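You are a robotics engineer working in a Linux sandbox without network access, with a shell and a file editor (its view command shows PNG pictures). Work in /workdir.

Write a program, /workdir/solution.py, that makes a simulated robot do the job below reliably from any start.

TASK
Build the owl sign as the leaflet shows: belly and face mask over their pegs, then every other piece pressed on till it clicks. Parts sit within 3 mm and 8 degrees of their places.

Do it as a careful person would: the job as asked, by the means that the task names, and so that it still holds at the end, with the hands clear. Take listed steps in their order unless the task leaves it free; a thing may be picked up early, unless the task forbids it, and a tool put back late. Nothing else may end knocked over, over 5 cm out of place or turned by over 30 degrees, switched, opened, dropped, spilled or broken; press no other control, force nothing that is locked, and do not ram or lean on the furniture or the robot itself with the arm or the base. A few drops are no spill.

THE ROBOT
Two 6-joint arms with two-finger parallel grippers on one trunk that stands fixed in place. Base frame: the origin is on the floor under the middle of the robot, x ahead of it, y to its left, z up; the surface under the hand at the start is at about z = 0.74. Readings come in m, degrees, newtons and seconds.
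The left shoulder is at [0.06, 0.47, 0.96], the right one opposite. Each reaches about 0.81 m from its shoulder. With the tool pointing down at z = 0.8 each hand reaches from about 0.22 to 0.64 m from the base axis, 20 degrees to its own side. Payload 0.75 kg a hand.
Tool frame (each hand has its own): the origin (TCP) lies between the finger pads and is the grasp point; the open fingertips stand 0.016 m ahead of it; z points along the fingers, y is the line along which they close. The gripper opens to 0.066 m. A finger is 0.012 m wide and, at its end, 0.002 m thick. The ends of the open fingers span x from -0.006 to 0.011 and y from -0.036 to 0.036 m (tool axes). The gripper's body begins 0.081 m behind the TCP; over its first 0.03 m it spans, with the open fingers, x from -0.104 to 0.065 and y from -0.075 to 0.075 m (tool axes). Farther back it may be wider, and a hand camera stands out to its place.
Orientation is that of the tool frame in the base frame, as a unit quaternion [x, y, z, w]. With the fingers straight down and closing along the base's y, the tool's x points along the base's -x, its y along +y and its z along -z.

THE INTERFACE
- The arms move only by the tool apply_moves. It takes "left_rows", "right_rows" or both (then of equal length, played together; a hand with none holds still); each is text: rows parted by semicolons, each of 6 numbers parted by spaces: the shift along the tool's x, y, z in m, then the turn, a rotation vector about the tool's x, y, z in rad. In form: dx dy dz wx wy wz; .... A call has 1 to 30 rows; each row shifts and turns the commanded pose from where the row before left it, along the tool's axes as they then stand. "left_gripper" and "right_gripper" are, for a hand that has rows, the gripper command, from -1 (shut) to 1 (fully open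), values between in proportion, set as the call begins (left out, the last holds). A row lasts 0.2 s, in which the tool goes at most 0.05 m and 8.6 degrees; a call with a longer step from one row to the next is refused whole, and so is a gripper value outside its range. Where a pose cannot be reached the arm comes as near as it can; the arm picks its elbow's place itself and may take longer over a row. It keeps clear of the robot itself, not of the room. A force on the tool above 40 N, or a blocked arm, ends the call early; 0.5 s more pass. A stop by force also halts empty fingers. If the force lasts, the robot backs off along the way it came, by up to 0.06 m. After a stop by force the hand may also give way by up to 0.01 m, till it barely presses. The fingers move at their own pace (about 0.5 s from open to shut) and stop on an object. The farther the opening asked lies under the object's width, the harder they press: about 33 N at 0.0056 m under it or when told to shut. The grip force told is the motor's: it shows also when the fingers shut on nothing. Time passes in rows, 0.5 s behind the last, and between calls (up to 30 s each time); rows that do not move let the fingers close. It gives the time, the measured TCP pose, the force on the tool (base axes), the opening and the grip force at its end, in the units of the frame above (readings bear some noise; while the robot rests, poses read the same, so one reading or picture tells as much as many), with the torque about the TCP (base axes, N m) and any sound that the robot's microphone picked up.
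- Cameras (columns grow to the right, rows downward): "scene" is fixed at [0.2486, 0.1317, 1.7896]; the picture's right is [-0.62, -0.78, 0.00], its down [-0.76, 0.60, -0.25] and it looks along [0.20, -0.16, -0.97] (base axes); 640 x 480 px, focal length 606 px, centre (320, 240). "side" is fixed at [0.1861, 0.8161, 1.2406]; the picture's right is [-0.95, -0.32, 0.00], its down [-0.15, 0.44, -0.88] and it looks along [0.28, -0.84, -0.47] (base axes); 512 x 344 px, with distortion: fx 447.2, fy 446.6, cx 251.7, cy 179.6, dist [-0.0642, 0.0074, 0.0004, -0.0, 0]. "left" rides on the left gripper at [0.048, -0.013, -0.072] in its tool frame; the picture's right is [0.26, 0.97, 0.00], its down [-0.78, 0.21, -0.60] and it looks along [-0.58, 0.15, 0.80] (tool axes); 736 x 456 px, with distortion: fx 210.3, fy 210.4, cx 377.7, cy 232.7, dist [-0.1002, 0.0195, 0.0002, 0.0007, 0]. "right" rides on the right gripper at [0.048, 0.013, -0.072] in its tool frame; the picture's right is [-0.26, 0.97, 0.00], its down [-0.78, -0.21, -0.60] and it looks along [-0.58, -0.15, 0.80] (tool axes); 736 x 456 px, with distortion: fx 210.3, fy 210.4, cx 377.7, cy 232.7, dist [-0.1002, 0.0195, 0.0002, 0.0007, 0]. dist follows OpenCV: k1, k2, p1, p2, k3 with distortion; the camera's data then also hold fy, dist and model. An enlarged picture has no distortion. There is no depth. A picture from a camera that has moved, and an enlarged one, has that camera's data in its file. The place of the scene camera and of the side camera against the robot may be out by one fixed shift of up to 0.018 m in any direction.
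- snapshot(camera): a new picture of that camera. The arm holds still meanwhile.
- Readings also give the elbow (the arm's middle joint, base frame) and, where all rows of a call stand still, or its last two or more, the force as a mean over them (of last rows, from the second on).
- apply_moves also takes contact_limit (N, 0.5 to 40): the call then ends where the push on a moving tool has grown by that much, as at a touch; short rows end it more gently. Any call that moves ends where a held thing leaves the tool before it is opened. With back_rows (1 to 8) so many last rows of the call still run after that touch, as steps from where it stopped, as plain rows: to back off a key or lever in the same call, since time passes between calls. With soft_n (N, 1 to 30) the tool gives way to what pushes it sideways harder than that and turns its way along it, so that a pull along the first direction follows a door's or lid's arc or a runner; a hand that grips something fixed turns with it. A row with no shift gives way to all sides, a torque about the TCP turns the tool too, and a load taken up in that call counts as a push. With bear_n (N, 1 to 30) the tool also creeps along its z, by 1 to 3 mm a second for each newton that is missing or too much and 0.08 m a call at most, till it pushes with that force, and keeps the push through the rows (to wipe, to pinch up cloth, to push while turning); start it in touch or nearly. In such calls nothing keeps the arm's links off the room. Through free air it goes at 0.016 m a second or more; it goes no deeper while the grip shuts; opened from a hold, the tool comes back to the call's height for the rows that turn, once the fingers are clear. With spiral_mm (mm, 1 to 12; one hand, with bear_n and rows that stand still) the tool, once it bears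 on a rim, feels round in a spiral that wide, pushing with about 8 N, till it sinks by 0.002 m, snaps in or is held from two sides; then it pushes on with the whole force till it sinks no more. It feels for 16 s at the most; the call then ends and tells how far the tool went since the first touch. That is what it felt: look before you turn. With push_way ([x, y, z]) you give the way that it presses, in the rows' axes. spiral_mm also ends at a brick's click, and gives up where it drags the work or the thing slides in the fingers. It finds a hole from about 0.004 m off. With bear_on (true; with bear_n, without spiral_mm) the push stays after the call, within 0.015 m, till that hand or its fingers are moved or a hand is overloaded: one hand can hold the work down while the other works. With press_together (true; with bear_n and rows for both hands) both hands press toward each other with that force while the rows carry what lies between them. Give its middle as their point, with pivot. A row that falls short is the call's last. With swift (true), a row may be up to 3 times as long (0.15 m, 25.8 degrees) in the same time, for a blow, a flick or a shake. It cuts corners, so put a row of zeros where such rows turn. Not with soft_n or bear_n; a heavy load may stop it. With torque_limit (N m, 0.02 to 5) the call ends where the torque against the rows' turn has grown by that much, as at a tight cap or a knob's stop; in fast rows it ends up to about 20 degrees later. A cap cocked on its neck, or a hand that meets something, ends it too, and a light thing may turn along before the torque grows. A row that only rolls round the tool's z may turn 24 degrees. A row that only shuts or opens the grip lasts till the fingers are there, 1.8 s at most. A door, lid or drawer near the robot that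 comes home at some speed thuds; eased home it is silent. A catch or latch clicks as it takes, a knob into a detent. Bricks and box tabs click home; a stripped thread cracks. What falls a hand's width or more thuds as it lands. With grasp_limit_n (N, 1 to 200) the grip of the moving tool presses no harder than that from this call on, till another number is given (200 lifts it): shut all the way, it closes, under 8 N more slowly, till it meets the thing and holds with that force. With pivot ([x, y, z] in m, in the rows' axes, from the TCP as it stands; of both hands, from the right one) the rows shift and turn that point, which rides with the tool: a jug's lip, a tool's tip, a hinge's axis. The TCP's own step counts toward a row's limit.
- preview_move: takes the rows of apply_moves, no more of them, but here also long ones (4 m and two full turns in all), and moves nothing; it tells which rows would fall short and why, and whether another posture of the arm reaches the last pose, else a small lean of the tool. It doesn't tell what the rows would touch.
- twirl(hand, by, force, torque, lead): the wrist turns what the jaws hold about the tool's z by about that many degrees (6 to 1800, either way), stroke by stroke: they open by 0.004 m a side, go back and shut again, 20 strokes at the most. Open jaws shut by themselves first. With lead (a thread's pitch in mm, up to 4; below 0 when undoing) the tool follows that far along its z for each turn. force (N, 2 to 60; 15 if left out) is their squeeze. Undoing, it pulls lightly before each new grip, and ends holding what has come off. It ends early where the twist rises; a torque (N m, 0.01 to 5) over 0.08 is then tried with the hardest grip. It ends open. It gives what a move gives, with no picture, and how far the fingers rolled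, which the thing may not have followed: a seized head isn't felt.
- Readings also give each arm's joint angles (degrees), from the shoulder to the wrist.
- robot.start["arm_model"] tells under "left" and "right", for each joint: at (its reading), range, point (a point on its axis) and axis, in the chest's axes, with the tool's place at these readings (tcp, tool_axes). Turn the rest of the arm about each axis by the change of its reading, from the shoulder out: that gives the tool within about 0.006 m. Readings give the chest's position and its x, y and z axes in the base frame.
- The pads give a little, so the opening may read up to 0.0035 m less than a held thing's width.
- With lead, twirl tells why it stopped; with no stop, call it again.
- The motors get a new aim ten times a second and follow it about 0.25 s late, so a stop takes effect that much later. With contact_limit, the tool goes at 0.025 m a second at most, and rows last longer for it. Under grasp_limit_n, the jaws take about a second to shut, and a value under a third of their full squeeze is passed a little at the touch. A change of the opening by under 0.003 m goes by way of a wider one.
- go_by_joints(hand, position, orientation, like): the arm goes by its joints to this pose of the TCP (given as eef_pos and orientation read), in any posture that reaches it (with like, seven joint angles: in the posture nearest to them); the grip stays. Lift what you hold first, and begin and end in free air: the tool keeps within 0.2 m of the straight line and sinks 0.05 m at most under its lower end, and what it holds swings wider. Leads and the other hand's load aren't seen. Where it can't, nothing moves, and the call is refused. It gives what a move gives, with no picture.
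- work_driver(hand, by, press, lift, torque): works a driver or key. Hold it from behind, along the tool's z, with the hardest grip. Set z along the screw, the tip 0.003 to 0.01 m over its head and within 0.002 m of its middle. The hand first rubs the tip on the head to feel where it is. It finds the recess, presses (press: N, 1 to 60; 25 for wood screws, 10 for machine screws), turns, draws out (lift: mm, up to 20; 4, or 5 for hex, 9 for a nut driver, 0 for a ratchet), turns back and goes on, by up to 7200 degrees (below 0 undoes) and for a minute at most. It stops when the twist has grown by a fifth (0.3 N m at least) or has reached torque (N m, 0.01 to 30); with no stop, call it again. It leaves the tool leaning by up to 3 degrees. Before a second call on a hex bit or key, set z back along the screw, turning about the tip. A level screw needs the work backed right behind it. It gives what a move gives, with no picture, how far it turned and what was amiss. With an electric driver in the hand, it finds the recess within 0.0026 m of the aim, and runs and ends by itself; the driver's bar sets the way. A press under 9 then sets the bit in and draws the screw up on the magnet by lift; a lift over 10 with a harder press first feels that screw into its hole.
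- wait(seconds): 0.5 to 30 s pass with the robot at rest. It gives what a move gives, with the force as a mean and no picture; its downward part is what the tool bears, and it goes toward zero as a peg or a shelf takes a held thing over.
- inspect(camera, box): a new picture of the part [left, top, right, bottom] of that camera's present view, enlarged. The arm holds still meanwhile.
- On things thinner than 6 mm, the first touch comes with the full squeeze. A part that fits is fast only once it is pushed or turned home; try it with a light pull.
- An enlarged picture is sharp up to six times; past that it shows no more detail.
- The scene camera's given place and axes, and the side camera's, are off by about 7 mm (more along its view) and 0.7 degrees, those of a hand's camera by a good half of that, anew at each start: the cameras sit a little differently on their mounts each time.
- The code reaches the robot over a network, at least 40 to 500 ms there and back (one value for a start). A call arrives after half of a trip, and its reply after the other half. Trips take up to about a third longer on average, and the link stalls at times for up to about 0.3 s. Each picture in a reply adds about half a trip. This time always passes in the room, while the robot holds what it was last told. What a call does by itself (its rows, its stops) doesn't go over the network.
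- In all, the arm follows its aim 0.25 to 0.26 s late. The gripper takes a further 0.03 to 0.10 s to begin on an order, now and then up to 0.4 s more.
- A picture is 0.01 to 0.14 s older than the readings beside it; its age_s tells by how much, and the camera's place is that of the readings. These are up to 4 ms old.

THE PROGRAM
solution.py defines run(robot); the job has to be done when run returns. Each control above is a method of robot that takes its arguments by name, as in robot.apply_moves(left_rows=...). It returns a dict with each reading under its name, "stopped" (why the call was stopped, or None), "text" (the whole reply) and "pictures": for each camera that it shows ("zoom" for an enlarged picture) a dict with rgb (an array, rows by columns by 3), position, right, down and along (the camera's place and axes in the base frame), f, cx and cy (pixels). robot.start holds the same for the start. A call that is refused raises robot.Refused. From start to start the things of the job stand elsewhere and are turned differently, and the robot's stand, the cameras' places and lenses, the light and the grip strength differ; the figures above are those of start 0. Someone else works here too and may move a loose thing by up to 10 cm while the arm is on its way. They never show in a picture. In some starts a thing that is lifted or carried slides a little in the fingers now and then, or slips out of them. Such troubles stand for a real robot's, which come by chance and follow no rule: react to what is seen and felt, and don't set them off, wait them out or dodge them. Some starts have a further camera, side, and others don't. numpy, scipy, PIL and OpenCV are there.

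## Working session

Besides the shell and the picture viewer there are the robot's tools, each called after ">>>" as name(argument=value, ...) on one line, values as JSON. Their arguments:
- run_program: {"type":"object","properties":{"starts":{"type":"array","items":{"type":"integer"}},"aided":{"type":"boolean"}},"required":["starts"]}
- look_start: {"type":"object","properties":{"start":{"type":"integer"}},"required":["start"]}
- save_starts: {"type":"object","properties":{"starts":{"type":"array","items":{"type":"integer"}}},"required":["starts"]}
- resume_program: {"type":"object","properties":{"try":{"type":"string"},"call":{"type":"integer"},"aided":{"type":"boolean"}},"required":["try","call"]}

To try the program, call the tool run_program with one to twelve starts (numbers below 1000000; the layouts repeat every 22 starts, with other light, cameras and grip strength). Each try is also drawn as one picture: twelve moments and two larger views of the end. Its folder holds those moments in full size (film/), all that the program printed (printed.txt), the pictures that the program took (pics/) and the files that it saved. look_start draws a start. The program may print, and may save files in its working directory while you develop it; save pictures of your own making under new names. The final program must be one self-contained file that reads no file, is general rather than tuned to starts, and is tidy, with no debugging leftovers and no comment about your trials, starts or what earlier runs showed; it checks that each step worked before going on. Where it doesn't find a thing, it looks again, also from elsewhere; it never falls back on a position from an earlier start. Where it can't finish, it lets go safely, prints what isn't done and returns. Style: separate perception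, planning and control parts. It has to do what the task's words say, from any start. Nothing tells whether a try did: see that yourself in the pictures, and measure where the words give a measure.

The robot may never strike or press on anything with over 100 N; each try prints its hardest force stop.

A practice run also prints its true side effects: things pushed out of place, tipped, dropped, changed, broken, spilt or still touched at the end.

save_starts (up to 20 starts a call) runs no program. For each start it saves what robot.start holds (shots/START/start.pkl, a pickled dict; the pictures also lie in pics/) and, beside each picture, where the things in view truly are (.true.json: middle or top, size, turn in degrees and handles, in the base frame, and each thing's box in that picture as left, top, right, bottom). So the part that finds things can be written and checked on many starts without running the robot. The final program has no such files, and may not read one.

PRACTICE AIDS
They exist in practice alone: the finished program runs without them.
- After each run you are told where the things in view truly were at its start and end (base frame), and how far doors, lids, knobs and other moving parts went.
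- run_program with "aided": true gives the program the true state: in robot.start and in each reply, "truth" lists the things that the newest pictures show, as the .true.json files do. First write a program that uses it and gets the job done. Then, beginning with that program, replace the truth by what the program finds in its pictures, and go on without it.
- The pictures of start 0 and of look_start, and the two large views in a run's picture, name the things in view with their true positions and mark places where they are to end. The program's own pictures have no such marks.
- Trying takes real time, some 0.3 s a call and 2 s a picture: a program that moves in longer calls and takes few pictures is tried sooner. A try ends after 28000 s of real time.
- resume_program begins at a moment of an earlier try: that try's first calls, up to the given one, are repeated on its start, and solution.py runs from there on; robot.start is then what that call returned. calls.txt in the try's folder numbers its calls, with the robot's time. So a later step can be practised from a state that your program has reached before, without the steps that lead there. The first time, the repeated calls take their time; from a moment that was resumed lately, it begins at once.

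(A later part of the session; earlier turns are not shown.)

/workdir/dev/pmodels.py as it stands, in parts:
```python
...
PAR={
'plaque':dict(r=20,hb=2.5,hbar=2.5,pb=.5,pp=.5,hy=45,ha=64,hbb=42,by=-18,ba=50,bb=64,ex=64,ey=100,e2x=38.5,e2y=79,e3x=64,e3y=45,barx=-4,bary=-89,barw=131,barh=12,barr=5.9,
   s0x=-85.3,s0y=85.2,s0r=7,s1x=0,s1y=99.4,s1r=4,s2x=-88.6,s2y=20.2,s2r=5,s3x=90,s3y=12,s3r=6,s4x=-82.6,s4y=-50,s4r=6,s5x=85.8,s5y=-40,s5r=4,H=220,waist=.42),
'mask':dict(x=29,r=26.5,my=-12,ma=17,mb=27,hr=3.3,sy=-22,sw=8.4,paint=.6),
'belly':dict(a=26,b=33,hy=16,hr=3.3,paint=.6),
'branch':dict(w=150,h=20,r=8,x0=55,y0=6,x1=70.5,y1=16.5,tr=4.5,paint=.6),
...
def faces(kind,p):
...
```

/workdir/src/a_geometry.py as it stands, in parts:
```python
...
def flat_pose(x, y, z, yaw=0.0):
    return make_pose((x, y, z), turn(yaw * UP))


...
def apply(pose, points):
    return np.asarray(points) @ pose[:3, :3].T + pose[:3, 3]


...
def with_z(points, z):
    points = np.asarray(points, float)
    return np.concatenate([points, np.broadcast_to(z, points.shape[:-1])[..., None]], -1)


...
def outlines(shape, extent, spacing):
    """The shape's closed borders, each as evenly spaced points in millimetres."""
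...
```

```bash
cd /workdir && cat src/c_vision.py src/e_kinematics.py
```

```text
# ----------------------------------------------------------------------------
# Perception: fitting the models to the edges in pictures
# ----------------------------------------------------------------------------

class View:
    """An enlarged picture, which has no distortion, and the pose of its camera."""

    def __init__(self, picture, pose=None):
        self.rgb = np.asarray(picture["rgb"], np.float32)
        self.height, self.width = self.rgb.shape[:2]
        self.focal = np.array([picture["f"], picture.get("fy", picture["f"])], float)
        self.centre = np.array([picture["cx"], picture["cy"]]) - 0.5
        axes = np.array([picture["right"], picture["down"], picture["along"]]).T
        self.given_pose = make_pose(picture["position"], Rotation.from_matrix(axes).as_matrix())
        self.pose = self.given_pose if pose is None else pose
        self.blocked = np.zeros(self.rgb.shape[:2], np.uint8)

    @property
    def eye(self):
        return self.pose[:3, 3]

    def project(self, points):
        local = (points - self.eye) @ self.pose[:3, :3]
        return self.centre + self.focal * local[..., :2] / np.maximum(local[..., 2:], 0.005)

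    def rays(self, pixels):
        return with_z((pixels - self.centre) / self.focal, 1.0) @ self.pose[:3, :3].T

    def on_level(self, pixels, z):
        """Where the rays through these pixels meet the level plane at height z."""
        rays = self.rays(pixels)
        return self.eye + rays * ((z - self.eye[2]) / np.minimum(rays[..., 2:], -0.05))

    def colours(self, pixels):
        pixels = np.asarray(pixels, np.float32)
        grid = pixels if pixels.ndim == 3 else pixels[:, None]
        found = cv2.remap(self.rgb, grid, None, cv2.INTER_LINEAR, borderMode=cv2.BORDER_REPLICATE)
        return found.reshape(pixels.shape[:-1] + (3,))

    def shows(self, pixels, blocked=None, margin=4):
        blocked = self.blocked if blocked is None else blocked
        limit = np.array([self.width, self.height]) - 1
        column, row = np.moveaxis(np.clip(np.rint(pixels), 0, limit).astype(int), -1, 0)
        return np.all((pixels > margin) & (pixels < limit - margin), -1) & (blocked[row, column] == 0)

    def cover(self, solids, margin=3):
        """The blocked pixels together with those behind these solids, each a lower and an upper ring."""
        blocked = np.zeros_like(self.blocked)
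        for rings in solids:
            lower, upper = np.clip(self.project(rings), -5000, 5000).round().astype(np.int32)
            for ring in (lower, upper):
                cv2.fillPoly(blocked, [ring], 1)
            for wall in np.stack([lower, upper, np.roll(upper, 1, 0), np.roll(lower, 1, 0)], 1):
                cv2.fillConvexPoly(blocked, wall, 1)
        return cv2.dilate(blocked, np.ones((2 * margin + 1,) * 2, np.uint8)) | self.blocked


def log_colour(rgb):
    return np.log(rgb + 14.0)


def likeness(colours, reference, shade):
    """From 0 to 1, how well log colours agree with a reference that may be shaded by this much."""
    gap = colours - reference
    brightness = gap.mean(-1)
    hue = norm(gap - brightness[..., None])
    return np.exp(-0.5 * ((hue / 0.17) ** 2 + (brightness / shade) ** 2))


class Edges:
    """Points of a model's outline and where one view shows them."""

    def __init__(self, view, blocked, model, pose, reach):
        self.view = view
        normals = model.normals @ pose[:3, :3].T
        sight = unit(view.eye - apply(pose, model.points))
        facing = np.sum(normals * sight, -1)
        points = model.points - (facing > 0)[:, None] * model.paint[:, None] * UP
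        world = apply(pose, points)
        pixels = view.project(world)
        tangents = view.project(world + MM * np.cross(pose[:3, 2], normals)) - pixels
        across = unit(tangents[:, ::-1] * (-1, 1))
        scale = view.focal[0] / np.maximum((world - view.eye) @ view.pose[:3, 2], 0.005)
        wall_shows = facing * model.wall * scale > 3.5
        keep = view.shows(pixels, blocked) & (~model.is_foot | wall_shows) & (sight @ pose[:3, 2] > 0.15)
        self.index = np.flatnonzero(keep)
        self.points, self.across, self.scale = points[keep], across[keep], scale[keep]
        self.is_foot = model.is_foot[keep]
        self.pixels, self.strength = pixels[keep], np.zeros(len(self.index))
        if len(self.index):
            self._search(model, self._face_colours(model, pose, blocked), reach)

    def _face_colours(self, model, pose, blocked):
        colours = []
        for face in model.faces:
            pixels = self.view.project(apply(pose, face.inner_points))
            pixels = pixels[self.view.shows(pixels, blocked)]
            colours.append(np.median(log_colour(self.view.colours(pixels)), 0) if len(pixels) else np.zeros(3))
        return np.array(colours)[model.face_index[self.index]]

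    def _search(self, model, face_colours, reach):
        """Along each normal, take the best step from the face's colour to any other."""
        reach = np.clip(reach * self.scale, 2.5, 45)[:, None]
        half = int(np.ceil(reach.max())) + 6
        steps = np.arange(-half, half + 1.0)
        line = self.pixels[:, None] + steps[:, None] * self.across[:, None]
        along = self.across[:, None, ::-1] * (-1, 1)
        profile = np.mean([self.view.colours(line + side * along) for side in (-1, 0, 1)], 0)
        logs = log_colour(profile)
        at = lambda values, offset: values[:, 6 + offset:len(steps) - 6 + offset]
        change = norm(np.gradient(profile, axis=1))
        like = likeness(logs, face_colours[:, None], model.shade)
        inside = np.maximum(at(like, -2), at(like, -3))
        outside = (at(like, 2) + at(like, 4) + at(like, 6)) / 3
        darkness = np.clip((face_colours.max() - at(logs, -2).max(-1)) / 0.8, 0, 1)
        brightening = at(logs, 2).mean(-1) > at(logs, -2).mean(-1)
        fitting = np.where(self.is_foot[:, None], darkness * brightening, inside * (1 - 0.7 * outside))
        contrast = norm(at(logs, 2) - at(logs, -2))
        peak = (at(change, 0) >= at(change, -1)) & (at(change, 0) > at(change, 1))
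        sharpness = at(change, 0) / (at(change, 0) + 5)
        score = fitting * peak * sharpness * np.minimum(contrast / 0.4, 1)
        offsets = steps[6:-6]
        best = np.argmax(score * np.exp(-0.7 * (offsets / reach) ** 2) * (np.abs(offsets) <= reach + 0.5), 1)
        rows = np.arange(len(best))
        before, middle, after = (at(change, k)[rows, best] for k in (-1, 0, 1))
        fraction = np.clip(0.5 * (before - after) / np.minimum(before - 2 * middle + after, -1e-6), -0.5, 0.5)
        self.strength = np.clip(score[rows, best] / 0.25 - 0.2, 0, 1)
        self.pixels = self.pixels + (offsets[best] + fraction)[:, None] * self.across

    def misses(self, pose):
        """How many pixels the outline lies outside the found edges at this pose."""
        return np.sum((self.view.project(apply(pose, self.points)) - self.pixels) * self.across, -1)


class Fit:
    """A pose, the share of the visible outline that confirms it, and its uncertainty."""

    def __init__(self, pose, support=0.0, count=0, error=np.inf, covariance=None):
        self.pose, self.support, self.count, self.error = pose, support, count, error
        self.covariance = np.eye(6) if covariance is None else covariance


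def fit_edges(model, views, pose, reach, leeway, solids=(), prior=None):
    """Refine a pose that is within reach of the truth.

    leeway holds the six standard deviations by which the pose is expected to differ from the prior.
    """
    prior = pose if prior is None else prior
    stiffness = np.diag(1 / np.square(leeway))
    blocked = [view.cover(solids) for view in views]
    probes = np.diag([1e-5] * 3 + [1e-4] * 3)
    reaches = [reach]
    while reaches[-1] > 0.8 * MM:
        reaches.append(reaches[-1] * 0.55)
    for reach in reaches + reaches[-1:]:
        edges = [Edges(view, mask, model, pose, reach) for view, mask in zip(views, blocked)]
        is_foot, scale, strength = (np.concatenate([getattr(e, name) for e in edges])
                                    for name in ("is_foot", "scale", "strength"))
        if np.sum(strength > 0.5) < 8:
            return Fit(pose)
        misses = lambda at: np.concatenate([e.misses(at) for e in edges])
        residual = misses(pose)
        jacobian = np.stack([(misses(nudged(pose, p)) - residual) / p.sum() for p in probes], 1)
        for width in (1.2, 0.7, 0.45):
            limit = np.maximum(width * np.minimum(reach * scale, 45), 1.3)
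            trust = strength * np.where(is_foot, 0.3, 1.0) * np.maximum(1 - (residual / limit) ** 2, 0) ** 2
            weight = trust / np.maximum(0.5, 0.25 * limit) ** 2
            normal = jacobian.T @ (weight[:, None] * jacobian) + stiffness
            step = -np.linalg.solve(normal, jacobian.T @ (weight * residual) + stiffness @ difference(pose, prior))
            pose = nudged(pose, step)
            residual = misses(pose)
    agrees = (np.abs(residual) < np.maximum(1.0, 0.25 * MM * scale)) & (strength > 0.3)
    tops = ~is_foot
    support = (np.sum(agrees & tops) + 0.3 * np.sum(agrees & is_foot)) / (tops.sum() + 0.3 * is_foot.sum())
    error = np.sqrt(np.sum(trust * residual ** 2) / max(trust.sum(), 1e-6))
    return Fit(pose, support, int(np.sum(agrees & tops)), error, np.linalg.inv(normal))


# ----------------------------------------------------------------------------
# Planning: the arms' kinematics
# ----------------------------------------------------------------------------

WRIST_TO_TOOL = np.array([[0.0, 0, 1], [0, 1, 0], [-1, 0, 0]])
ELBOW_OFFSET = np.arctan2(0.06, 0.3)


def about(axis, angles):
    """Turns about the x, y or z axis, one for each angle."""
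    angles = np.asarray(angles, float)
    i, j = (axis + 1) % 3, (axis + 2) % 3
    matrices = np.zeros(angles.shape + (3, 3))
    matrices[..., axis, axis] = 1
    matrices[..., i, i] = matrices[..., j, j] = np.cos(angles)
    matrices[..., j, i], matrices[..., i, j] = np.sin(angles), -np.sin(angles)
    return matrices


def tool_axes(heading, lean):
    """Fingers down, leaning toward the heading; with a lean above 0 the camera is on the low side."""
    return about(2, heading) @ about(1, -np.asarray(lean)) @ np.diag([-1.0, 1, -1])


class Chain:
    """Waist, shoulder, elbow, forearm roll, wrist pitch and wrist roll of one arm."""

    def __init__(self, model, chest):
        points = np.array(model["point"]) + chest
        self.shoulder = points[1]
        self.upper, self.fore = norm(points[3] - points[1]), norm(points[5] - points[3])
        self.hand = norm(np.array(model["tcp"]) + chest - points[5])
        self.limits = np.radians(np.delete(model["range"], 2, 0))

    def forward(self, joints):
        waist, shoulder, elbow, roll, pitch, twist = joints
        upper = about(2, waist) @ about(1, shoulder + ELBOW_OFFSET - np.pi / 2)
        fore = about(2, waist) @ about(1, shoulder + elbow - np.pi / 2)
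        axes = fore @ about(0, roll) @ about(1, pitch) @ about(0, twist) @ WRIST_TO_TOOL
        position = self.shoulder + self.upper * upper[:, 0] + self.fore * fore[:, 0] + self.hand * axes[:, 2]
        return make_pose(position, axes)

    def wrist(self, poses):
        """The wrist's place from the shoulder."""
        return poses[..., :3, 3] - self.hand * poses[..., :3, 2] - self.shoulder

    def spare_reach(self, poses):
        return self.upper + self.fore - norm(self.wrist(poses))

    def joints(self, poses):
        wrist = self.wrist(poses)
        waist = np.arctan2(wrist[..., 1], wrist[..., 0])
        bend = np.arccos(np.clip((norm(wrist) ** 2 - self.upper ** 2 - self.fore ** 2)
                                 / (2 * self.upper * self.fore), -1, 1))
        rise = (np.arctan2(wrist[..., 2], norm(wrist[..., :2]))
                + np.arctan2(self.fore * np.sin(bend), self.upper + self.fore * np.cos(bend)))
        fore = about(2, waist) @ about(1, bend - rise)
        m = np.swapaxes(fore, -1, -2) @ poses[..., :3, :3] @ WRIST_TO_TOOL.T
        return np.stack([waist, np.pi / 2 - rise - ELBOW_OFFSET, bend + ELBOW_OFFSET,
                         np.arctan2(m[..., 1, 0], -m[..., 2, 0]), np.arccos(np.clip(m[..., 0, 0], -1, 1)),
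                         np.arctan2(m[..., 0, 1], m[..., 0, 2])], -1)
```

```bash
cd /workdir && cat dev/pmodels.py dev/exp_base.py dev/par.json; cat solution.py | tail -80
```

```text
# parametric models for the model refinement
import sys,os,json
exec(open('/workdir/src/a_geometry.py').read()); exec(open('/workdir/src/c_vision.py').read())
class Face:
    def __init__(s,shape,top,bottom,paint,edge=None):
        s.shape,s.top,s.bottom,s.paint,s.edge=shape,top,bottom,paint,edge or shape
class Model:
    def __init__(s,faces,extent,spacing,shade,feet=True):
        s.faces,s.shade=faces,shade
        P=[];N=[];F=[];paint=[];wall=[];foot=[]
        ax=np.arange(-extent,extent,2*spacing); G=np.stack(np.meshgrid(ax,ax),-1).reshape(-1,2)
        for k,f in enumerate(faces):
            f.inner_points=with_z(G[f.shape(G)<-2.5],f.top)*MM
            for j,b in enumerate(sorted(outlines(f.edge,extent,spacing),key=len,reverse=True)):
                n=slope(f.edge,b); ok=np.sum(unit(slope(f.edge,b+.5*n[:,::-1]*(-1,1)))*unit(slope(f.edge,b-.5*n[:,::-1]*(-1,1))),1)>.85
                b,n=b[ok],unit(n[ok])
                for isf in ((0,1) if feet and j==0 else (0,)):
                    P.append(with_z(b,f.bottom if isf else f.top)*MM);N.append(with_z(n,0.));F+=[k]*len(b)
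                    paint+=[0 if isf else f.paint*MM]*len(b); wall+=[(f.top-f.bottom)*MM]*len(b); foot+=[bool(isf)]*len(b)
        s.points,s.normals,s.face_index,s.paint,s.wall,s.is_foot=np.vstack(P),np.vstack(N),np.array(F),np.array(paint),np.array(wall),np.array(foot)
PAR={
'plaque':dict(r=20,hb=2.5,hbar=2.5,pb=.5,pp=.5,hy=45,ha=64,hbb=42,by=-18,ba=50,bb=64,ex=64,ey=100,e2x=38.5,e2y=79,e3x=64,e3y=45,barx=-4,bary=-89,barw=131,barh=12,barr=5.9,
   s0x=-85.3,s0y=85.2,s0r=7,s1x=0,s1y=99.4,s1r=4,s2x=-88.6,s2y=20.2,s2r=5,s3x=90,s3y=12,s3r=6,s4x=-82.6,s4y=-50,s4r=6,s5x=85.8,s5y=-40,s5r=4,H=220,waist=.42),
'mask':dict(x=29,r=26.5,my=-12,ma=17,mb=27,hr=3.3,sy=-22,sw=8.4,paint=.6),
'belly':dict(a=26,b=33,hy=16,hr=3.3,paint=.6),
'branch':dict(w=150,h=20,r=8,x0=55,y0=6,x1=70.5,y1=16.5,tr=4.5,paint=.6),
'wing':dict(r=6,x0=-6,y0=30.5,x1=2,y1=31.2,x2=11,y2=15,x3=11,y3=-10,x4=1,y4=-31,x5=-1,y5=-31,x6=-7.3,y6=-20,x7=-11,y7=11,paint=.6),
'beak':dict(r=1.2,ty=13.3,sx=10.3,sy=7.5,by=-13.3,paint=.6),
'eye':dict(r=18.5,pr=8.8,paint=.6),
'moon':dict(r=20,cx=-19,cy=6.5,cr=17,paint=.6),
}
if os.path.exists('/workdir/dev/par.json'):
    for k,v in json.load(open('/workdir/dev/par.json')).items(): PAR[k].update(v)
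def faces(kind,p):
    class q: pass
    q.__dict__; q=type('q',(),p)
    if kind=='plaque':
        ear=polygon([(q.e2x,q.e2y),(q.ex,q.ey),(q.e3x,q.e3y)])
        body=union(ellipse(0,q.hy,q.ha,q.hbb),ellipse(0,q.by,q.ba,q.bb),ear,mirrored(ear))
        bar=box(q.barx,q.bary,q.barw,q.barh,q.barr); base=box(0,0,216,q.H,q.r)
        stars=[star(p[f's{i}x'],p[f's{i}y'],p[f's{i}r'],q.waist) for i in range(6)]
        sky=without(base,body,bar)
        return [Face(sky,0,-10,q.pp,base),Face(sky,0,0,0,lambda x:-union(*stars)(x)),Face(body,q.hb,0,q.pb),Face(bar,q.hbar,0,q.pb)]
    if kind=='mask': s=without(union(ellipse(q.x,0,q.r),ellipse(-q.x,0,q.r),ellipse(0,q.my,q.ma,q.mb)),ellipse(q.x,0,q.hr),ellipse(-q.x,0,q.hr),box(0,q.sy,q.sw,q.sw))
    if kind=='belly': s=without(ellipse(0,0,q.a,q.b),ellipse(0,q.hy,q.hr),ellipse(0,-q.hy,q.hr))
    if kind=='branch': s=union(box(0,0,q.w,q.h,q.r),polygon([(q.x0,q.y0),(q.x1,q.y1)],q.tr))
    if kind in('wing','lwing'):
        s=polygon([(p[f'x{i}'],p[f'y{i}']) for i in range(8)],q.r)
        if kind=='lwing': s=mirrored(s)
    if kind=='beak': s=polygon([(0,q.ty),(q.sx,q.sy),(0,q.by),(-q.sx,q.sy)],q.r)
    if kind=='eye': s=without(ellipse(0,0,q.r),ellipse(0,0,q.pr))
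    if kind=='moon': s=without(ellipse(0,0,q.r),ellipse(q.cx,q.cy,q.cr))
    return [Face(s,0,-10,q.paint)]
def model(kind):
    p=PAR['wing' if kind=='lwing' else kind]
    return Model(faces(kind,p),115,2.0,.7,False) if kind=='plaque' else Model(faces(kind,p),80,1.0,.35)
def draw(view,m,pose,blocked=None,reach=.001,im=None):
    if im is None: im=view.rgb.astype(np.uint8)[:,:,::-1].copy()
    e=Edges(view,view.blocked if blocked is None else blocked,m,pose,reach)
    r=e.misses(pose); px=view.project(apply(pose,e.points))
    for p,a,b,s in zip(px,r,e.strength,e.scale):
        cv2.circle(im,tuple(np.rint(p*16).astype(int).tolist()),16,(0,255,0) if abs(a)<max(1,.00025*s) and b>.3 else (0,0,255),-1,cv2.LINE_AA,4)
    return im

import pickle
np.set_printoptions(precision=2,suppress=True,linewidth=200)
LOG=[]
def read_pose(r,h): return make_pose(r[h+'_eef_pos'],Rotation.from_quat(r[h+'_orientation']).as_matrix())
class XArm:
    def __init__(s,robot,h):
        s.robot,s.h=robot,h; s.aim=read_pose(robot.start,h); s.K=Chain(robot.start['arm_model'][h],robot.start['chest position']); s.r=robot.start
    def rows(s,T,n=None,rest=0):
        d=difference(T,s.aim)
        n=n or int(max(norm(d[:3])/.04,np.degrees(norm(d[3:]))/8))+1
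        P=[nudged(s.aim,d*k/n) for k in range(n+1)]
        R=[inverse(a)@b for a,b in zip(P,P[1:])]+[np.eye(4)]*rest
        return ';'.join(' '.join('%.6f'%v for v in np.r_[m[:3,3],turn_vector(m[:3,:3])]) for m in R)
    def mv(s,T,tag='',n=None,rest=0,grip=None,**k):
        if grip is not None: k[s.h+'_gripper']=grip
        s.r=s.robot.apply_moves(**{s.h+'_rows':s.rows(T,n,rest)},**k); s.aim=T
        s.note(tag); return s.r
    def note(s,tag):
        P=read_pose(s.r,s.h); LOG.append(dict(tag=tag,h=s.h,aim=s.aim,r=s.r))
        extra=[l for l in s.r['text'].split('\n') if not l.startswith(('left_','right_','time','chest')) and 'joints allow' not in l]
        if tag: F.write(f"{tag:8s} t {s.r['time']} p {P[:3,3]*1e3} err {(P[:3,3]-s.aim[:3,3])*1e3} dq {np.degrees(s.K.joints(P)-s.K.joints(s.aim))} F {s.r[s.h+'_ft_force']} w {s.r[s.h+'_gripper_width']} {extra}\n")
    def look(s,box,tag,cam=None):
        z=s.robot.inspect(camera=cam or s.h,box=box); LOG.append(dict(tag=tag,h=s.h,aim=s.aim,r=s.r,z=z['pictures']['zoom'],zr={k:v for k,v in z.items() if k!='pictures'})); return View(z['pictures']['zoom'])
F=open('out.txt','w')
def TP(x,y,z,heading,lean): return make_pose((x,y,z),tool_axes(np.radians(heading),np.radians(lean)))
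{"plaque": {"r": 20.268290207021284, "hb": 3.081308802984534, "hbar": 3.0483573220853875, "pb": 0.09382575072756946, "pp": -3.021124563896855, "hy": 46.01563373137302, "ha": 63.89155621347316, "hbb": 39.95019621347848, "by": -17.92541417622572, "ba": 49.91095201671474, "bb": 64.00550869264347, "ex": 64.00234605800058, "ey": 100.01304581707221, "e2x": 39.29433059039504, "e2y": 78.23801658726447, "e3x": 64, "e3y": 44.40512679621509, "barx": -4.019634059527757, "bary": -89.0365160035239, "barw": 130.10315115773676, "barh": 12.02404677409013, "barr": 5.20878182926495, "s0x": -85.00763580720289, "s0y": 85.07063720529713, "s0r": 7.275142734057759, "s1x": 0.018624237349103977, "s1y": 99.06963557850725, "s1r": 4.230871260855518, "s2x": -88.0187495136498, "s2y": 20.026799917206656, "s2r": 5.236633764894511, "s3x": 90.0528772854305, "s3y": 12.016247665410388, "s3r": 6.268376078984934, "s4x": -82.01956476514768, "s4y": -49.99399647470547, "s4r": 6.241620025947571, "s5x": 86.02989077714936, "s5y": -40.01361011920483, "s5r": 4.300672222633241, "H": 220.01962680537133, "waist": 0.4264645837973522}, "mask": {"x": 29.001083984406268, "r": 26.489888920088067, "my": -12.007277662487686, "ma": 17.00349029992961, "mb": 26.98577934800401, "hr": 3.3221571511155505, "sy": -22.019674876641396, "sw": 8.321555179904689, "paint": 0.17718068266423223}, "belly": {"a": 25.999112794832648, "b": 32.98223955552593, "hy": 16.00221382014577, "hr": 3.3268676533528914, "paint": 0.10361265948049357}, "branch": {"w": 150.11418297985765, "h": 20.105725677356048, "r": 8.189645369962257, "x0": 53.82692353336511, "y0": 6, "x1": 70.01091425720523, "y1": 17.03172159419797, "tr": 4.0155939954686755, "paint": 0.04120576962597189}, "wing": {"r": 8.034590846966056, "x0": -6, "y0": 26.979383275598614, "x1": 0.21437979881920166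, "y1": 27.77020403135529, "x2": 8.123141732754151, "y2": 13.613325958319015, "x3": 8.32094397564366, "y3": -12.886462696521964, "x4": 0.023468936949240474, "y4": -31, "x5": -0.03675847244126105, "y5": -30.866475566288084, "x6": -5.720285071101658, "y6": -20.41597535206619, "x7": -9.604349165863967, "y7": 9.004358531779907, "paint": 0.43966109963122807}, "beak": {"r": 1.6899309195208323, "ty": 12.84390330173473, "sx": 9.915562369188432, "sy": 7.692572370986579, "by": -13.041762336797408, "paint": 0.2605923572904522}, "eye": {"r": 18.493572945811827, "pr": 8.978419406090584, "paint": 0.061470617632351905}, "moon": {"r": 19.98844538278502, "cx": -16.715235388219917, "cy": 5.712878981235114, "cr": 16.432000925405195, "paint": 0.1250109283328737}}        return make_pose(position, axes)

    def wrist(self, poses):
        """The wrist's place from the shoulder."""
        return poses[..., :3, 3] - self.hand * poses[..., :3, 2] - self.shoulder

    def spare_reach(self, poses):
        return self.upper + self.fore - norm(self.wrist(poses))

    def joints(self, poses):
        wrist = self.wrist(poses)
        waist = np.arctan2(wrist[..., 1], wrist[..., 0])
        bend = np.arccos(np.clip((norm(wrist) ** 2 - self.upper ** 2 - self.fore ** 2)
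                                 / (2 * self.upper * self.fore), -1, 1))
        rise = (np.arctan2(wrist[..., 2], norm(wrist[..., :2]))
                + np.arctan2(self.fore * np.sin(bend), self.upper + self.fore * np.cos(bend)))
        fore = about(2, waist) @ about(1, bend - rise)
        m = np.swapaxes(fore, -1, -2) @ poses[..., :3, :3] @ WRIST_TO_TOOL.T
        return np.stack([waist, np.pi / 2 - rise - ELBOW_OFFSET, bend + ELBOW_OFFSET,
                         np.arctan2(m[..., 1, 0], -m[..., 2, 0]), np.arccos(np.clip(m[..., 0, 0], -1, 1)),
                         np.arctan2(m[..., 0, 1], m[..., 0, 2])], -1)

import pickle
np.set_printoptions(precision=2,suppress=True,linewidth=200)
LOG=[]
def read_pose(r,h): return make_pose(r[h+'_eef_pos'],Rotation.from_quat(r[h+'_orientation']).as_matrix())
class XArm:
    def __init__(s,robot,h):
        s.robot,s.h=robot,h; s.aim=read_pose(robot.start,h); s.K=Chain(robot.start['arm_model'][h],robot.start['chest position']); s.r=robot.start
    def rows(s,T,n=None,rest=0):
        d=difference(T,s.aim)
        n=n or int(max(norm(d[:3])/.04,np.degrees(norm(d[3:]))/8))+1
        P=[nudged(s.aim,d*k/n) for k in range(n+1)]
        R=[inverse(a)@b for a,b in zip(P,P[1:])]+[np.eye(4)]*rest
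        return ';'.join(' '.join('%.6f'%v for v in np.r_[m[:3,3],turn_vector(m[:3,:3])]) for m in R)
    def mv(s,T,tag='',n=None,rest=0,grip=None,**k):
        if grip is not None: k[s.h+'_gripper']=grip
        s.r=s.robot.apply_moves(**{s.h+'_rows':s.rows(T,n,rest)},**k); s.aim=T
        s.note(tag); return s.r
    def note(s,tag):
        P=read_pose(s.r,s.h); LOG.append(dict(tag=tag,h=s.h,aim=s.aim,r=s.r))
        extra=[l for l in s.r['text'].split('\n') if not l.startswith(('left_','right_','time','chest')) and 'joints allow' not in l]
        if tag: F.write(f"{tag:8s} t {s.r['time']} p {P[:3,3]*1e3} err {(P[:3,3]-s.aim[:3,3])*1e3} dq {np.degrees(s.K.joints(P)-s.K.joints(s.aim))} F {s.r[s.h+'_ft_force']} w {s.r[s.h+'_gripper_width']} {extra}\n")
    def look(s,box,tag,cam=None):
        z=s.robot.inspect(camera=cam or s.h,box=box); LOG.append(dict(tag=tag,h=s.h,aim=s.aim,r=s.r,z=z['pictures']['zoom'],zr={k:v for k,v in z.items() if k!='pictures'})); return View(z['pictures']['zoom'])
F=open('out.txt','w')
def TP(x,y,z,heading,lean): return make_pose((x,y,z),tool_axes(np.radians(heading),np.radians(lean)))
def run(robot):
    L,R=XArm(robot,'left'),XArm(robot,'right')
    th=[t for t in robot.start['truth'] if 'plaque' in t['name']][0]; P=np.array(th['centre'])
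    LOG.append(dict(tag='truth',truth=robot.start['truth'],start={k:v for k,v in robot.start.items() if k!='pictures'}))
    F.write(str(np.degrees(L.K.joints(L.aim)))+str(robot.start['left_joint angles'])+str(difference(L.K.forward(L.K.joints(L.aim)),L.aim))+'\n')
    R.mv(TP(.25,-.53,1.02,0,0),'park')
    # the gripper from the side
    L.mv(TP(.36,.33,.93,18,0),'side'); L.look([100,0,400,200],'side','side')
    for g in (1,0,-.5,-1):
        L.mv(L.aim,'grip',rest=3,grip=g); L.look([255,130,500,282],'finger')
    L.mv(TP(.36,.33,.93,108,0),'side',grip=0); L.look([100,0,400,200],'side','side')
    L.mv(TP(.36,.33,.93,0,0))
    wide=[108,0,648,334]
    for (dx,dy,z,hd,ln) in [(-.05,.10,.90,-45,0),(-.05,.10,.84,-45,0),(-.05,.08,.83,-45,20),(.03,.08,.83,-45,20),(.0,.0,.83,-45,25),(-.05,.08,.83,10,10),(-.05,.08,.83,50,0),(-.05,.08,.83,105,-10),(-.03,.04,.83,110,-25),(0,0,.83,110,-25),(-.08,.12,.83,50,-20),(-.05,.08,.83,-45,0),(-.05,.08,.83,-110,15),(-.05,.08,.83,-170,-15)]:
        T=TP(P[0]+dx,P[1]+dy,z,hd,ln)
        if L.K.spare_reach(T)<.008: continue
        L.mv(T,'pose'); L.look(wide,'plaque')
    L.mv(TP(P[0]-.05,P[1]+.08,.83,-45,0)); T=TP(P[0]-.03,P[1]+.06,.82,-45,20); L.mv(T)
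    for d in ([5,5,0],[-5,-5,0],[5,-5,0],[-5,5,0],[0,0,25],[0,0,-25]):
        T=shifted(T,np.array(d)*MM); L.mv(T,'small'); L.look(wide,'small')
    # contact, on the plaque's body
    c=apply(flat_pose(P[0],P[1],.762,np.radians(th['yaw'])),np.array([0,.066,0]))
    T=TP(c[0],c[1],.81,-45,20)
    if L.K.spare_reach(T)<.008: T=TP(c[0],c[1],.81,-45,30)
    L.mv(T,'above',grip=-1,rest=2)
    for k in range(8): L.mv(shifted(L.aim,[0,0,-.015]),'down'); 
    L.look(wide,'pressed')
    L.mv(T,'back'); L.mv(shifted(T,[0,0,-.06]),'contact',n=10,contact_limit=4); L.mv(L.aim,'still',rest=3); L.look(wide,'touch')
    L.mv(shifted(L.aim,[0,0,.05]),'up')
    r=robot.go_by_joints(hand='left',position=T[:3,3].tolist(),orientation=Rotation.from_matrix(T[:3,:3]).as_quat().tolist()); L.r=r; L.aim=T; L.note('joints')
    L.mv(shifted(T,[0,0,-.04]),'near'); L.mv(L.aim,'bear',rest=9,bear_n=15,push_way=(T[:3,:3].T@-UP).tolist()); L.mv(L.aim,'still',rest=3)
    L.mv(shifted(L.aim,[0,0,.05]),'up')
    pickle.dump(LOG,open('log.pkl','wb')); F.close()
```

```bash
cd /workdir && cat runs/008_start0/out.txt | cut -c1-330; python3 -c "
import json
for t in json.load(open('shots/0/pics/000_scene.true.json')): print(t)
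" | cut -c1-400; ls runs/008_start0 runs/008_start0/pics | head -60
```

```text
[-55.07  30.85  60.47  -0.1   89.73 -54.72][55.1, 30.9, 0.0, 60.4, 0.1, 89.7, 54.7][ 0. -0.  0. -0. -0. -0.]
park     t 2.6 p [ 250.6 -529.  1019.8] err [ 0.6  1.  -0.2] dq [-0.37  0.39 -0.22  0.7   0.29 -0.44] F [1.7, -1.8, 1.0] w 0.0661 []
side     t 4.7 p [360.8 326.1 932.8] err [ 0.8 -3.9  2.8] dq [-0.24  0.4  -1.07 -0.56  1.02  0.05] F [2.3, -0.7, 0.0] w 0.066 []
grip     t 6.5 p [360.1 326.4 932.9] err [ 0.1 -3.6  2.9] dq [-0.15  0.27 -0.94 -0.74  1.05  0.21] F [1.7, -0.7, -0.5] w 0.066 []
grip     t 8.6 p [359.6 326.8 932.4] err [-0.4 -3.2  2.4] dq [-0.16  0.15 -0.68 -0.67  0.82  0.06] F [1.5, -0.8, -0.8] w 0.0328 []
grip     t 10.6 p [359.3 326.9 932.3] err [-0.7 -3.1  2.3] dq [-0.17  0.1  -0.61 -0.67  0.79  0.17] F [2.9, -1.4, -0.8] w 0.0171 []
grip     t 12.6 p [359.2 327.1 932.4] err [-0.8 -2.9  2.4] dq [-0.15  0.06 -0.58 -0.67  0.8   0.19] F [3.4, -1.0, -1.2] w 0.0 []
side     t 16.0 p [359.9 327.8 929.5] err [-0.1 -2.2 -0.5] dq [ 0.03  0.05  0.05 -0.7  -0.32  0.67] F [1.0, -1.2, -0.2] w 0.0332 []
pose     t 21.8 p [320.9 120.5 902.4] err [-0.1  3.5  2.4] dq [ 0.37 -0.85  0.84 -0.26 -0.27  0.25] F [-2.2, 2.7, 0.1] w 0.0332 []
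pose     t 23.2 p [324.1 115.7 845.7] err [ 3.1 -1.3  5.7] dq [ 0.31 -0.55 -0.34 -0.24  0.1   0.36] F [1.2, -1.1, 1.0] w 0.0332 []
pose     t 24.8 p [322.8  97.9 826. ] err [ 1.8  0.9 -4. ] dq [ 0.24  0.76 -0.48 -0.03  0.37 -0.13] F [1.6, -3.0, -2.3] w 0.0332 []
pose     t 26.4 p [399.5  96.5 832.9] err [-1.5 -0.5  2.9] dq [-0.24 -0.52  0.34  0.34 -0.11 -0.7 ] F [-1.5, 1.8, 1.2] w 0.0332 []
pose     t 28.0 p [371.3  16.  832.2] err [ 0.3 -1.   2.2] dq [-0.03 -0.07 -0.36 -0.13  0.42  0.17] F [-1.4, 1.6, 0.0] w 0.0332 []
pose     t 30.6 p [321.5  93.5 825. ] err [ 0.5 -3.5 -5. ] dq [-0.25  1.2  -0.98  0.21  0.14  0.29] F [1.6, -2.9, -2.7] w 0.0332 []
pose     t 32.8 p [319.4  96.8 833.1] err [-1.6 -0.2  3.1] dq [-0.22 -0.51  0.21  0.11  0.17  0.18] F [-2.2, 2.2, 0.5] w 0.0332 []
pose     t 35.2 p [320.9  96.8 825.8] err [-0.1 -0.2 -4.2] dq [-0.01  0.71 -0.32 -0.04  0.1   0.26] F [1.9, -2.9, -0.7] w 0.0332 []
pose     t 36.7 p [342.1  55.3 835.9] err [ 1.1 -1.7  5.9] dq [-0.   -0.53 -0.35  0.15  0.44  0.15] F [0.2, -0.4, 1.7] w 0.0332 []
pose     t 38.1 p [371.1  17.9 833.3] err [0.1 0.9 3.3] dq [ 0.13 -0.44  0.07 -0.2   0.41  0.36] F [-1.0, 1.8, 0.0] w 0.0332 []
pose     t 40.7 p [292.6 133.  827.1] err [ 1.6 -4.  -2.9] dq [-0.22  0.78 -0.6  -0.28 -0.53 -0.12] F [1.9, -2.9, -2.0] w 0.0332 []
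pose     t 44.3 p [320.8  99.3 833.1] err [-0.2  2.3  3.1] dq [ 0.19 -0.9   0.91 -0.13 -0.48 -0.07] F [-0.9, 2.2, 0.5] w 0.0332 []
pose     t 47.1 p [320.   96.5 825.8] err [-1.  -0.5 -4.2] dq [-0.1   0.6  -0.08 -0.16 -0.18  0.04] F [2.3, -2.6, -0.5] w 0.0332 []
pose     t 50.0 p [323.9  94.8 834.8] err [ 2.9 -2.2  4.8] dq [ 0.25 -0.28 -0.6  -0.25  0.24 -0.11] F [0.6, -0.3, 0.2] w 0.0332 []
small    t 56.5 p [345.9  83.2 815.1] err [-0.1  1.2 -4.9] dq [ 0.14  0.62 -0.06 -0.33 -0.05  0.35] F [1.1, -3.6, -2.0] w 0.0332 []
small    t 57.7 p [342.1  80.7 815.5] err [ 1.1  3.7 -4.5] dq [ 0.47  0.37  0.3  -0.49 -0.19  0.67] F [0.8, -0.3, -1.1] w 0.0332 []
small    t 58.9 p [345.6  75.2 821.7] err [-0.4  3.2  1.7] dq [ 0.22 -0.7   0.92 -0.11 -0.49  0.17] F [-2.4, 2.1, -0.2] w 0.0332 []
small    t 60.2 p [343.2  77.9 818.2] err [ 2.2  0.9 -1.8] dq [ 0.38  0.32 -0.16 -0.48 -0.1   0.64] F [1.6, -2.9, -1.4] w 0.0332 []
small    t 61.4 p [340.4  82.  835.2] err [-0.6  5.  -9.8] dq [ 0.29  0.78  0.75  0.04 -0.62 -0.  ] F [-0.2, 0.0, -1.1] w 0.0332 []
small    t 62.6 p [343.1  75.6 825.9] err [ 2.1 -1.4  5.9] dq [ 0.12 -0.68  0.03  0.03 -0.3  -0.17] F [0.4, -0.3, 1.1] w 0.0332 []
above    t 64.7 p [436.   15.8 814.6] err [-0.91  2.25  4.6 ] dq [ 0.07 -0.94  0.86 -0.02 -0.02 -0.12] F [-2.1, 3.6, -0.5] w 0.0001 []
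down     t 65.5 p [436.3  14.7 799. ] err [-0.61  1.15  4.  ] dq [ 0.02 -0.56  0.19 -0.03  0.54 -0.19] F [-2.1, 2.6, 0.8] w 0.0001 []
down     t 66.5 p [438.2  11.6 788.4] err [ 1.29 -1.95  8.4 ] dq [ 0.03 -0.72 -0.24 -0.27  0.39  0.18] F [0.2, 0.1, 0.7] w 0.0001 []
down     t 67.4 p [440.6   8.9 785.9] err [ 3.69 -4.65 20.9 ] dq [ 0.01 -2.02 -0.04 -0.06  0.25  0.12] F [-2.9, 3.5, 13.5] w 0.0001 []
down     t 68.3 p [443.6   5.5 786. ] err [ 6.69 -8.05 36.  ] dq [ 0.04 -3.58  0.22 -0.12  0.08  0.36] F [-6.6, 8.1, 24.2] w 0.0001 []
down     t 69.5 p [451.8   3.7 787.4] err [14.89 -9.85 52.4 ] dq [ 0.43 -4.83 -0.48  0.34  0.79  0.06] F [1.7, -1.4, 4.6] w 0.014 ['stops so far: 1, the hardest at 40 N', 'stopped in row 1 (left hand): the force on the tool passed its limit at 40 N (the readings are from after the stop); the commanded pose is now the measured on
down     t 70.4 p [451.6   0.5 783.8] err [ 14.69 -13.05  63.8 ] dq [ 0.24 -6.13 -0.15  0.23  1.18  0.17] F [-1.2, 1.8, 7.1] w 0.0 ['stops so far: 1, the hardest at 40 N']
down     t 71.3 p [455.9  -4.8 783.6] err [ 18.99 -18.35  78.6 ] dq [ 0.28 -7.35 -0.46  0.02  1.33  0.52] F [-5.2, 7.7, 19.0] w 0.0 ['stops so far: 1, the hardest at 40 N']
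down     t 72.3 p [460.8 -11.5 783.6] err [ 23.89 -25.05  93.6 ] dq [ 0.25 -8.46 -0.91 -0.08  1.25  0.62] F [-7.1, 9.3, 25.4] w 0.0 ['stops so far: 1, the hardest at 40 N']
back     t 74.1 p [443.1  10.7 847.6] err [ 6.19 -2.85 37.6 ] dq [ 0.27 -3.53 -0.43  0.02  1.31  0.34] F [0.9, 0.2, -1.1] w 0.0 ['stops so far: 1, the hardest at 40 N']
contact  t 77.2 p [447.6   2.4 808.6] err [ 10.69 -11.15  58.6 ] dq [ 0.11 -5.52 -0.47 -0.04  1.46  0.39] F [0.2, 0.3, 0.8] w 0.0 ['stops so far: 1, the hardest at 40 N']
still    t 78.7 p [447.5   2.5 808.2] err [ 10.59 -11.05  58.2 ] dq [ 0.11 -5.5  -0.41 -0.03  1.39  0.38] F [-0.2, 0.3, 1.5] w 0.0 ['stops so far: 1, the hardest at 40 N']
up       t 80.0 p [443.3   7.7 837.2] err [ 6.39 -5.85 37.2 ] dq [ 0.08 -3.13 -1.1   0.1   1.59  0.11] F [0.3, 0.2, -2.1] w 0.0 ['stops so far: 1, the hardest at 40 N']
joints   t 81.0 p [436.   15.4 805.7] err [-0.91  1.85 -4.3 ] dq [ 0.04  0.42 -0.08  0.02  0.42  0.1 ] F [0.5, -0.5, 2.2] w 0.0 ['stops so far: 1, the hardest at 40 N']
near     t 82.2 p [438.8  10.8 785.5] err [ 1.89 -2.75 15.5 ] dq [-0.06 -1.61  0.15  0.17  0.28  0.22] F [-5.7, 7.4, 21.2] w 0.0 ['stops so far: 1, the hardest at 40 N']
bear     t 84.9 p [439.1  10.5 785.6] err [ 2.19 -3.05 15.6 ] dq [-0.06 -1.54 -0.01  0.16  0.37  0.23] F [-1.7, 1.5, 13.6] w 0.0 ['stops so far: 1, the hardest at 40 N']
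still    t 86.4 p [439.1  10.5 785.6] err [ 2.19 -3.05 15.6 ] dq [-0.06 -1.54 -0.01  0.16  0.37  0.23] F [-1.4, 1.5, 14.0] w 0.0 ['stops so far: 1, the hardest at 40 N']
up       t 87.5 p [431.2  21.7 798.8] err [ -5.71   8.15 -21.2 ] dq [-0.04  1.56  0.84  0.42  0.35 -0.39] F [0.3, -1.1, -1.5] w 0.0 ['stops so far: 1, the hardest at 40 N']
time_s
things
runs/008_start0:
calls.txt
film
film.png
log.pkl
out.txt
pics
printed.txt
solution.py

runs/008_start0/pics:
000_left.json
000_left.png
000_right.json
000_right.png
000_scene.json
000_scene.png
000_side.json
000_side.png
003_zoom.json
003_zoom.png
006_zoom.json
006_zoom.png
008_zoom.json
008_zoom.png
010_zoom.json
010_zoom.png
013_zoom.json
013_zoom.png
015_zoom.json
015_zoom.png
019_zoom.json
019_zoom.png
021_zoom.json
021_zoom.png
023_zoom.json
023_zoom.png
026_zoom.json
026_zoom.png
028_zoom.json
028_zoom.png
030_zoom.json
030_zoom.png
033_zoom.json
033_zoom.png
035_zoom.json
035_zoom.png
037_zoom.json
037_zoom.png
040_zoom.json
040_zoom.png
042_zoom.json
042_zoom.png
045_zoom.json
045_zoom.png
047_zoom.json
047_zoom.png
050_zoom.json
050_zoom.png
055_zoom.json
```

View /workdir/runs/004_start6/pics/005_zoom.png

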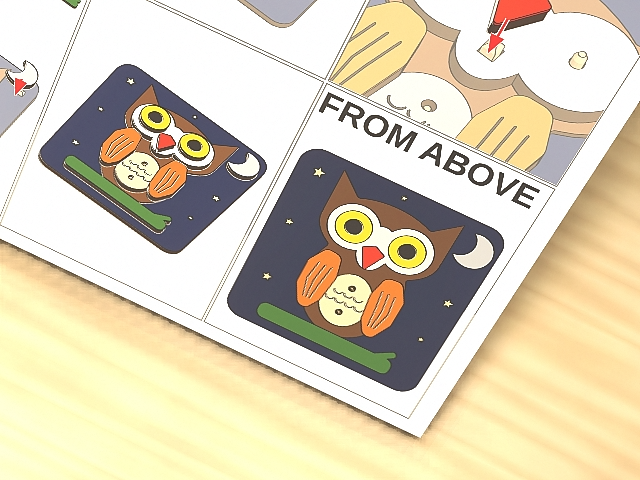

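View /workdir/start0/pics/000_scene.png

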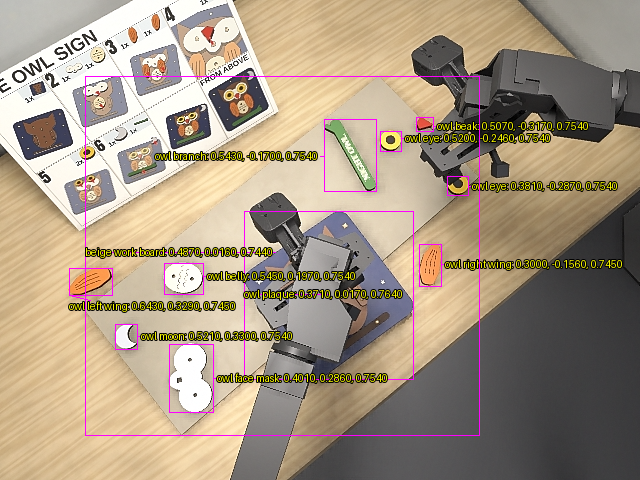

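```bash
cd /workdir && rm -f dev/partsets.pkl dev/plq.pkl dev/plq2.pkl && cat > dev/leaf.py <<'EOF'
exec(open('/workdir/dev/pmodels.py').read())
im=cv2.imread('runs/004_start6/pics/005_zoom.png')
px=np.array([[319,173],[403.5,198],[289.5,221.5],[448,303],[266.5,276],[429,345]],np.float32)
mm=np.array([[-85,85],[0,99],[-88,20],[90,12],[-82,-50],[86,-40]],np.float32)
g=im.astype(np.float32)[:,:,2]
for k,p in enumerate(px):
    for _ in range(3):
        x,y=np.rint(p).astype(int); w=g[y-6:y+7,x-6:x+7]; w=np.maximum(w-110,0); Y,X=np.mgrid[y-6:y+7,x-6:x+7]
        if w.sum()>0: p=np.array([(w*X).sum()/w.sum(),(w*Y).sum()/w.sum()])
    px[k]=p
print(px)
S=4.0
dst=np.c_[(mm[:,0]+120)*S,(120-mm[:,1])*S].astype(np.float32)
H,_=cv2.findHomography(px,dst); print(cv2.perspectiveTransform(px[None],H)[0]-dst)
out=cv2.warpPerspective(im,H,(960,960),flags=cv2.INTER_CUBIC)
def dr(kind,x,y,yaw=0,c=(255,255,0)):
    p=PAR['wing' if kind=='lwing' else kind]
    for f in faces(kind,p):
        for b in outlines(f.edge,115,1.5):
            q=apply(flat_pose(x,y,0,np.radians(yaw)),with_z(b,0.))[:,:2]
            for a in q: cv2.circle(out,(int((a[0]+120)*S*16),int((120-a[1])*S*16)),14,c,-1,cv2.LINE_AA,4)
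dr('plaque',0,0);dr('mask',0,46);dr('belly',0,-36);dr('eye',29,46);dr('eye',-29,46);dr('beak',0,24)
dr('wing',37,-27);dr('lwing',-37,-27);dr('branch',-8,-89);dr('moon',82,80)
cv2.imwrite('view/a.png',out)
EOF
python3 dev/leaf.py
```

```text
[[318.35385 171.96179]
 [403.8422  197.88101]
 [288.78174 221.2439 ]
 [447.47626 303.1987 ]
 [266.33838 275.688  ]
 [429.      345.     ]]
[[ -1.2063293    1.0095062 ]
 [  6.2786865   -4.5036163 ]
 [ -0.3937149    6.471924  ]
 [-13.872437     1.5594177 ]
 [ -1.3916626   -5.442383  ]
 [ 10.58551      0.90515137]]
```

View /workdir/view/a.png

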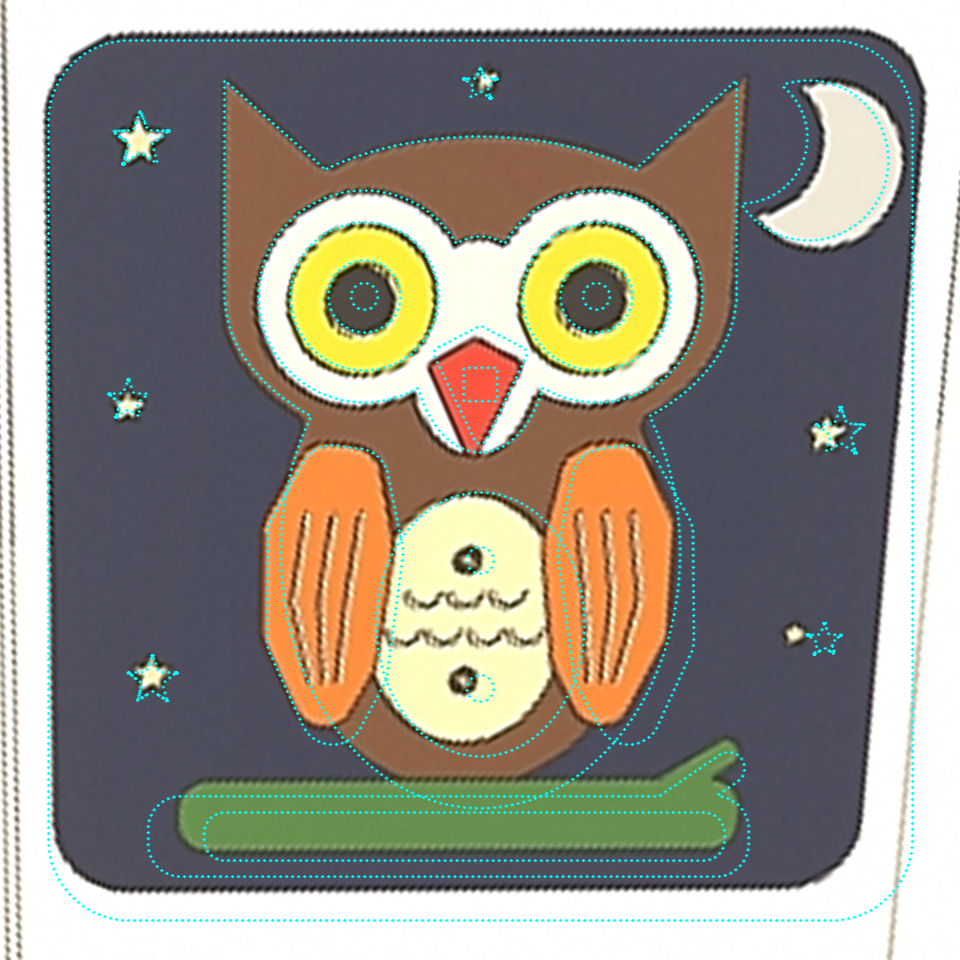

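```bash
cd /workdir && python3 - <<'EOF'
s=open('dev/leaf.py').read()
s=s.replace("out=cv2.warpPerspective","""px[5]=cv2.perspectiveTransform(np.array([[[793,633]]],np.float32),np.linalg.inv(H))[0,0]
for k,p in enumerate(px):
    for _ in range(3):
        x,y=np.rint(p).astype(int); w=g[y-6:y+7,x-6:x+7]; w=np.maximum(w-110,0); Y,X=np.mgrid[y-6:y+7,x-6:x+7]
        if w.sum()>0: p=np.array([(w*X).sum()/w.sum(),(w*Y).sum()/w.sum()])
    px[k]=p
H,_=cv2.findHomography(px,dst); print(cv2.perspectiveTransform(px[None],H)[0]-dst)
out=cv2.warpPerspective""")
open('dev/leaf.py','w').write(s)
EOF
python3 dev/leaf.py
```

```text
[[318.35385 171.96179]
 [403.8422  197.88101]
 [288.78174 221.2439 ]
 [447.47626 303.1987 ]
 [266.33838 275.688  ]
 [429.      345.     ]]
[[ -1.2063293    1.0095062 ]
 [  6.2786865   -4.5036163 ]
 [ -0.3937149    6.471924  ]
 [-13.872437     1.5594177 ]
 [ -1.3916626   -5.442383  ]
 [ 10.58551      0.90515137]]
[[-0.16255188 -0.11758423]
 [-0.05084229  0.16585541]
 [ 0.28729248 -0.01126099]
 [ 0.17547607 -0.13909912]
 [-0.10162354  0.04309082]
 [-0.14776611  0.059021  ]]
```

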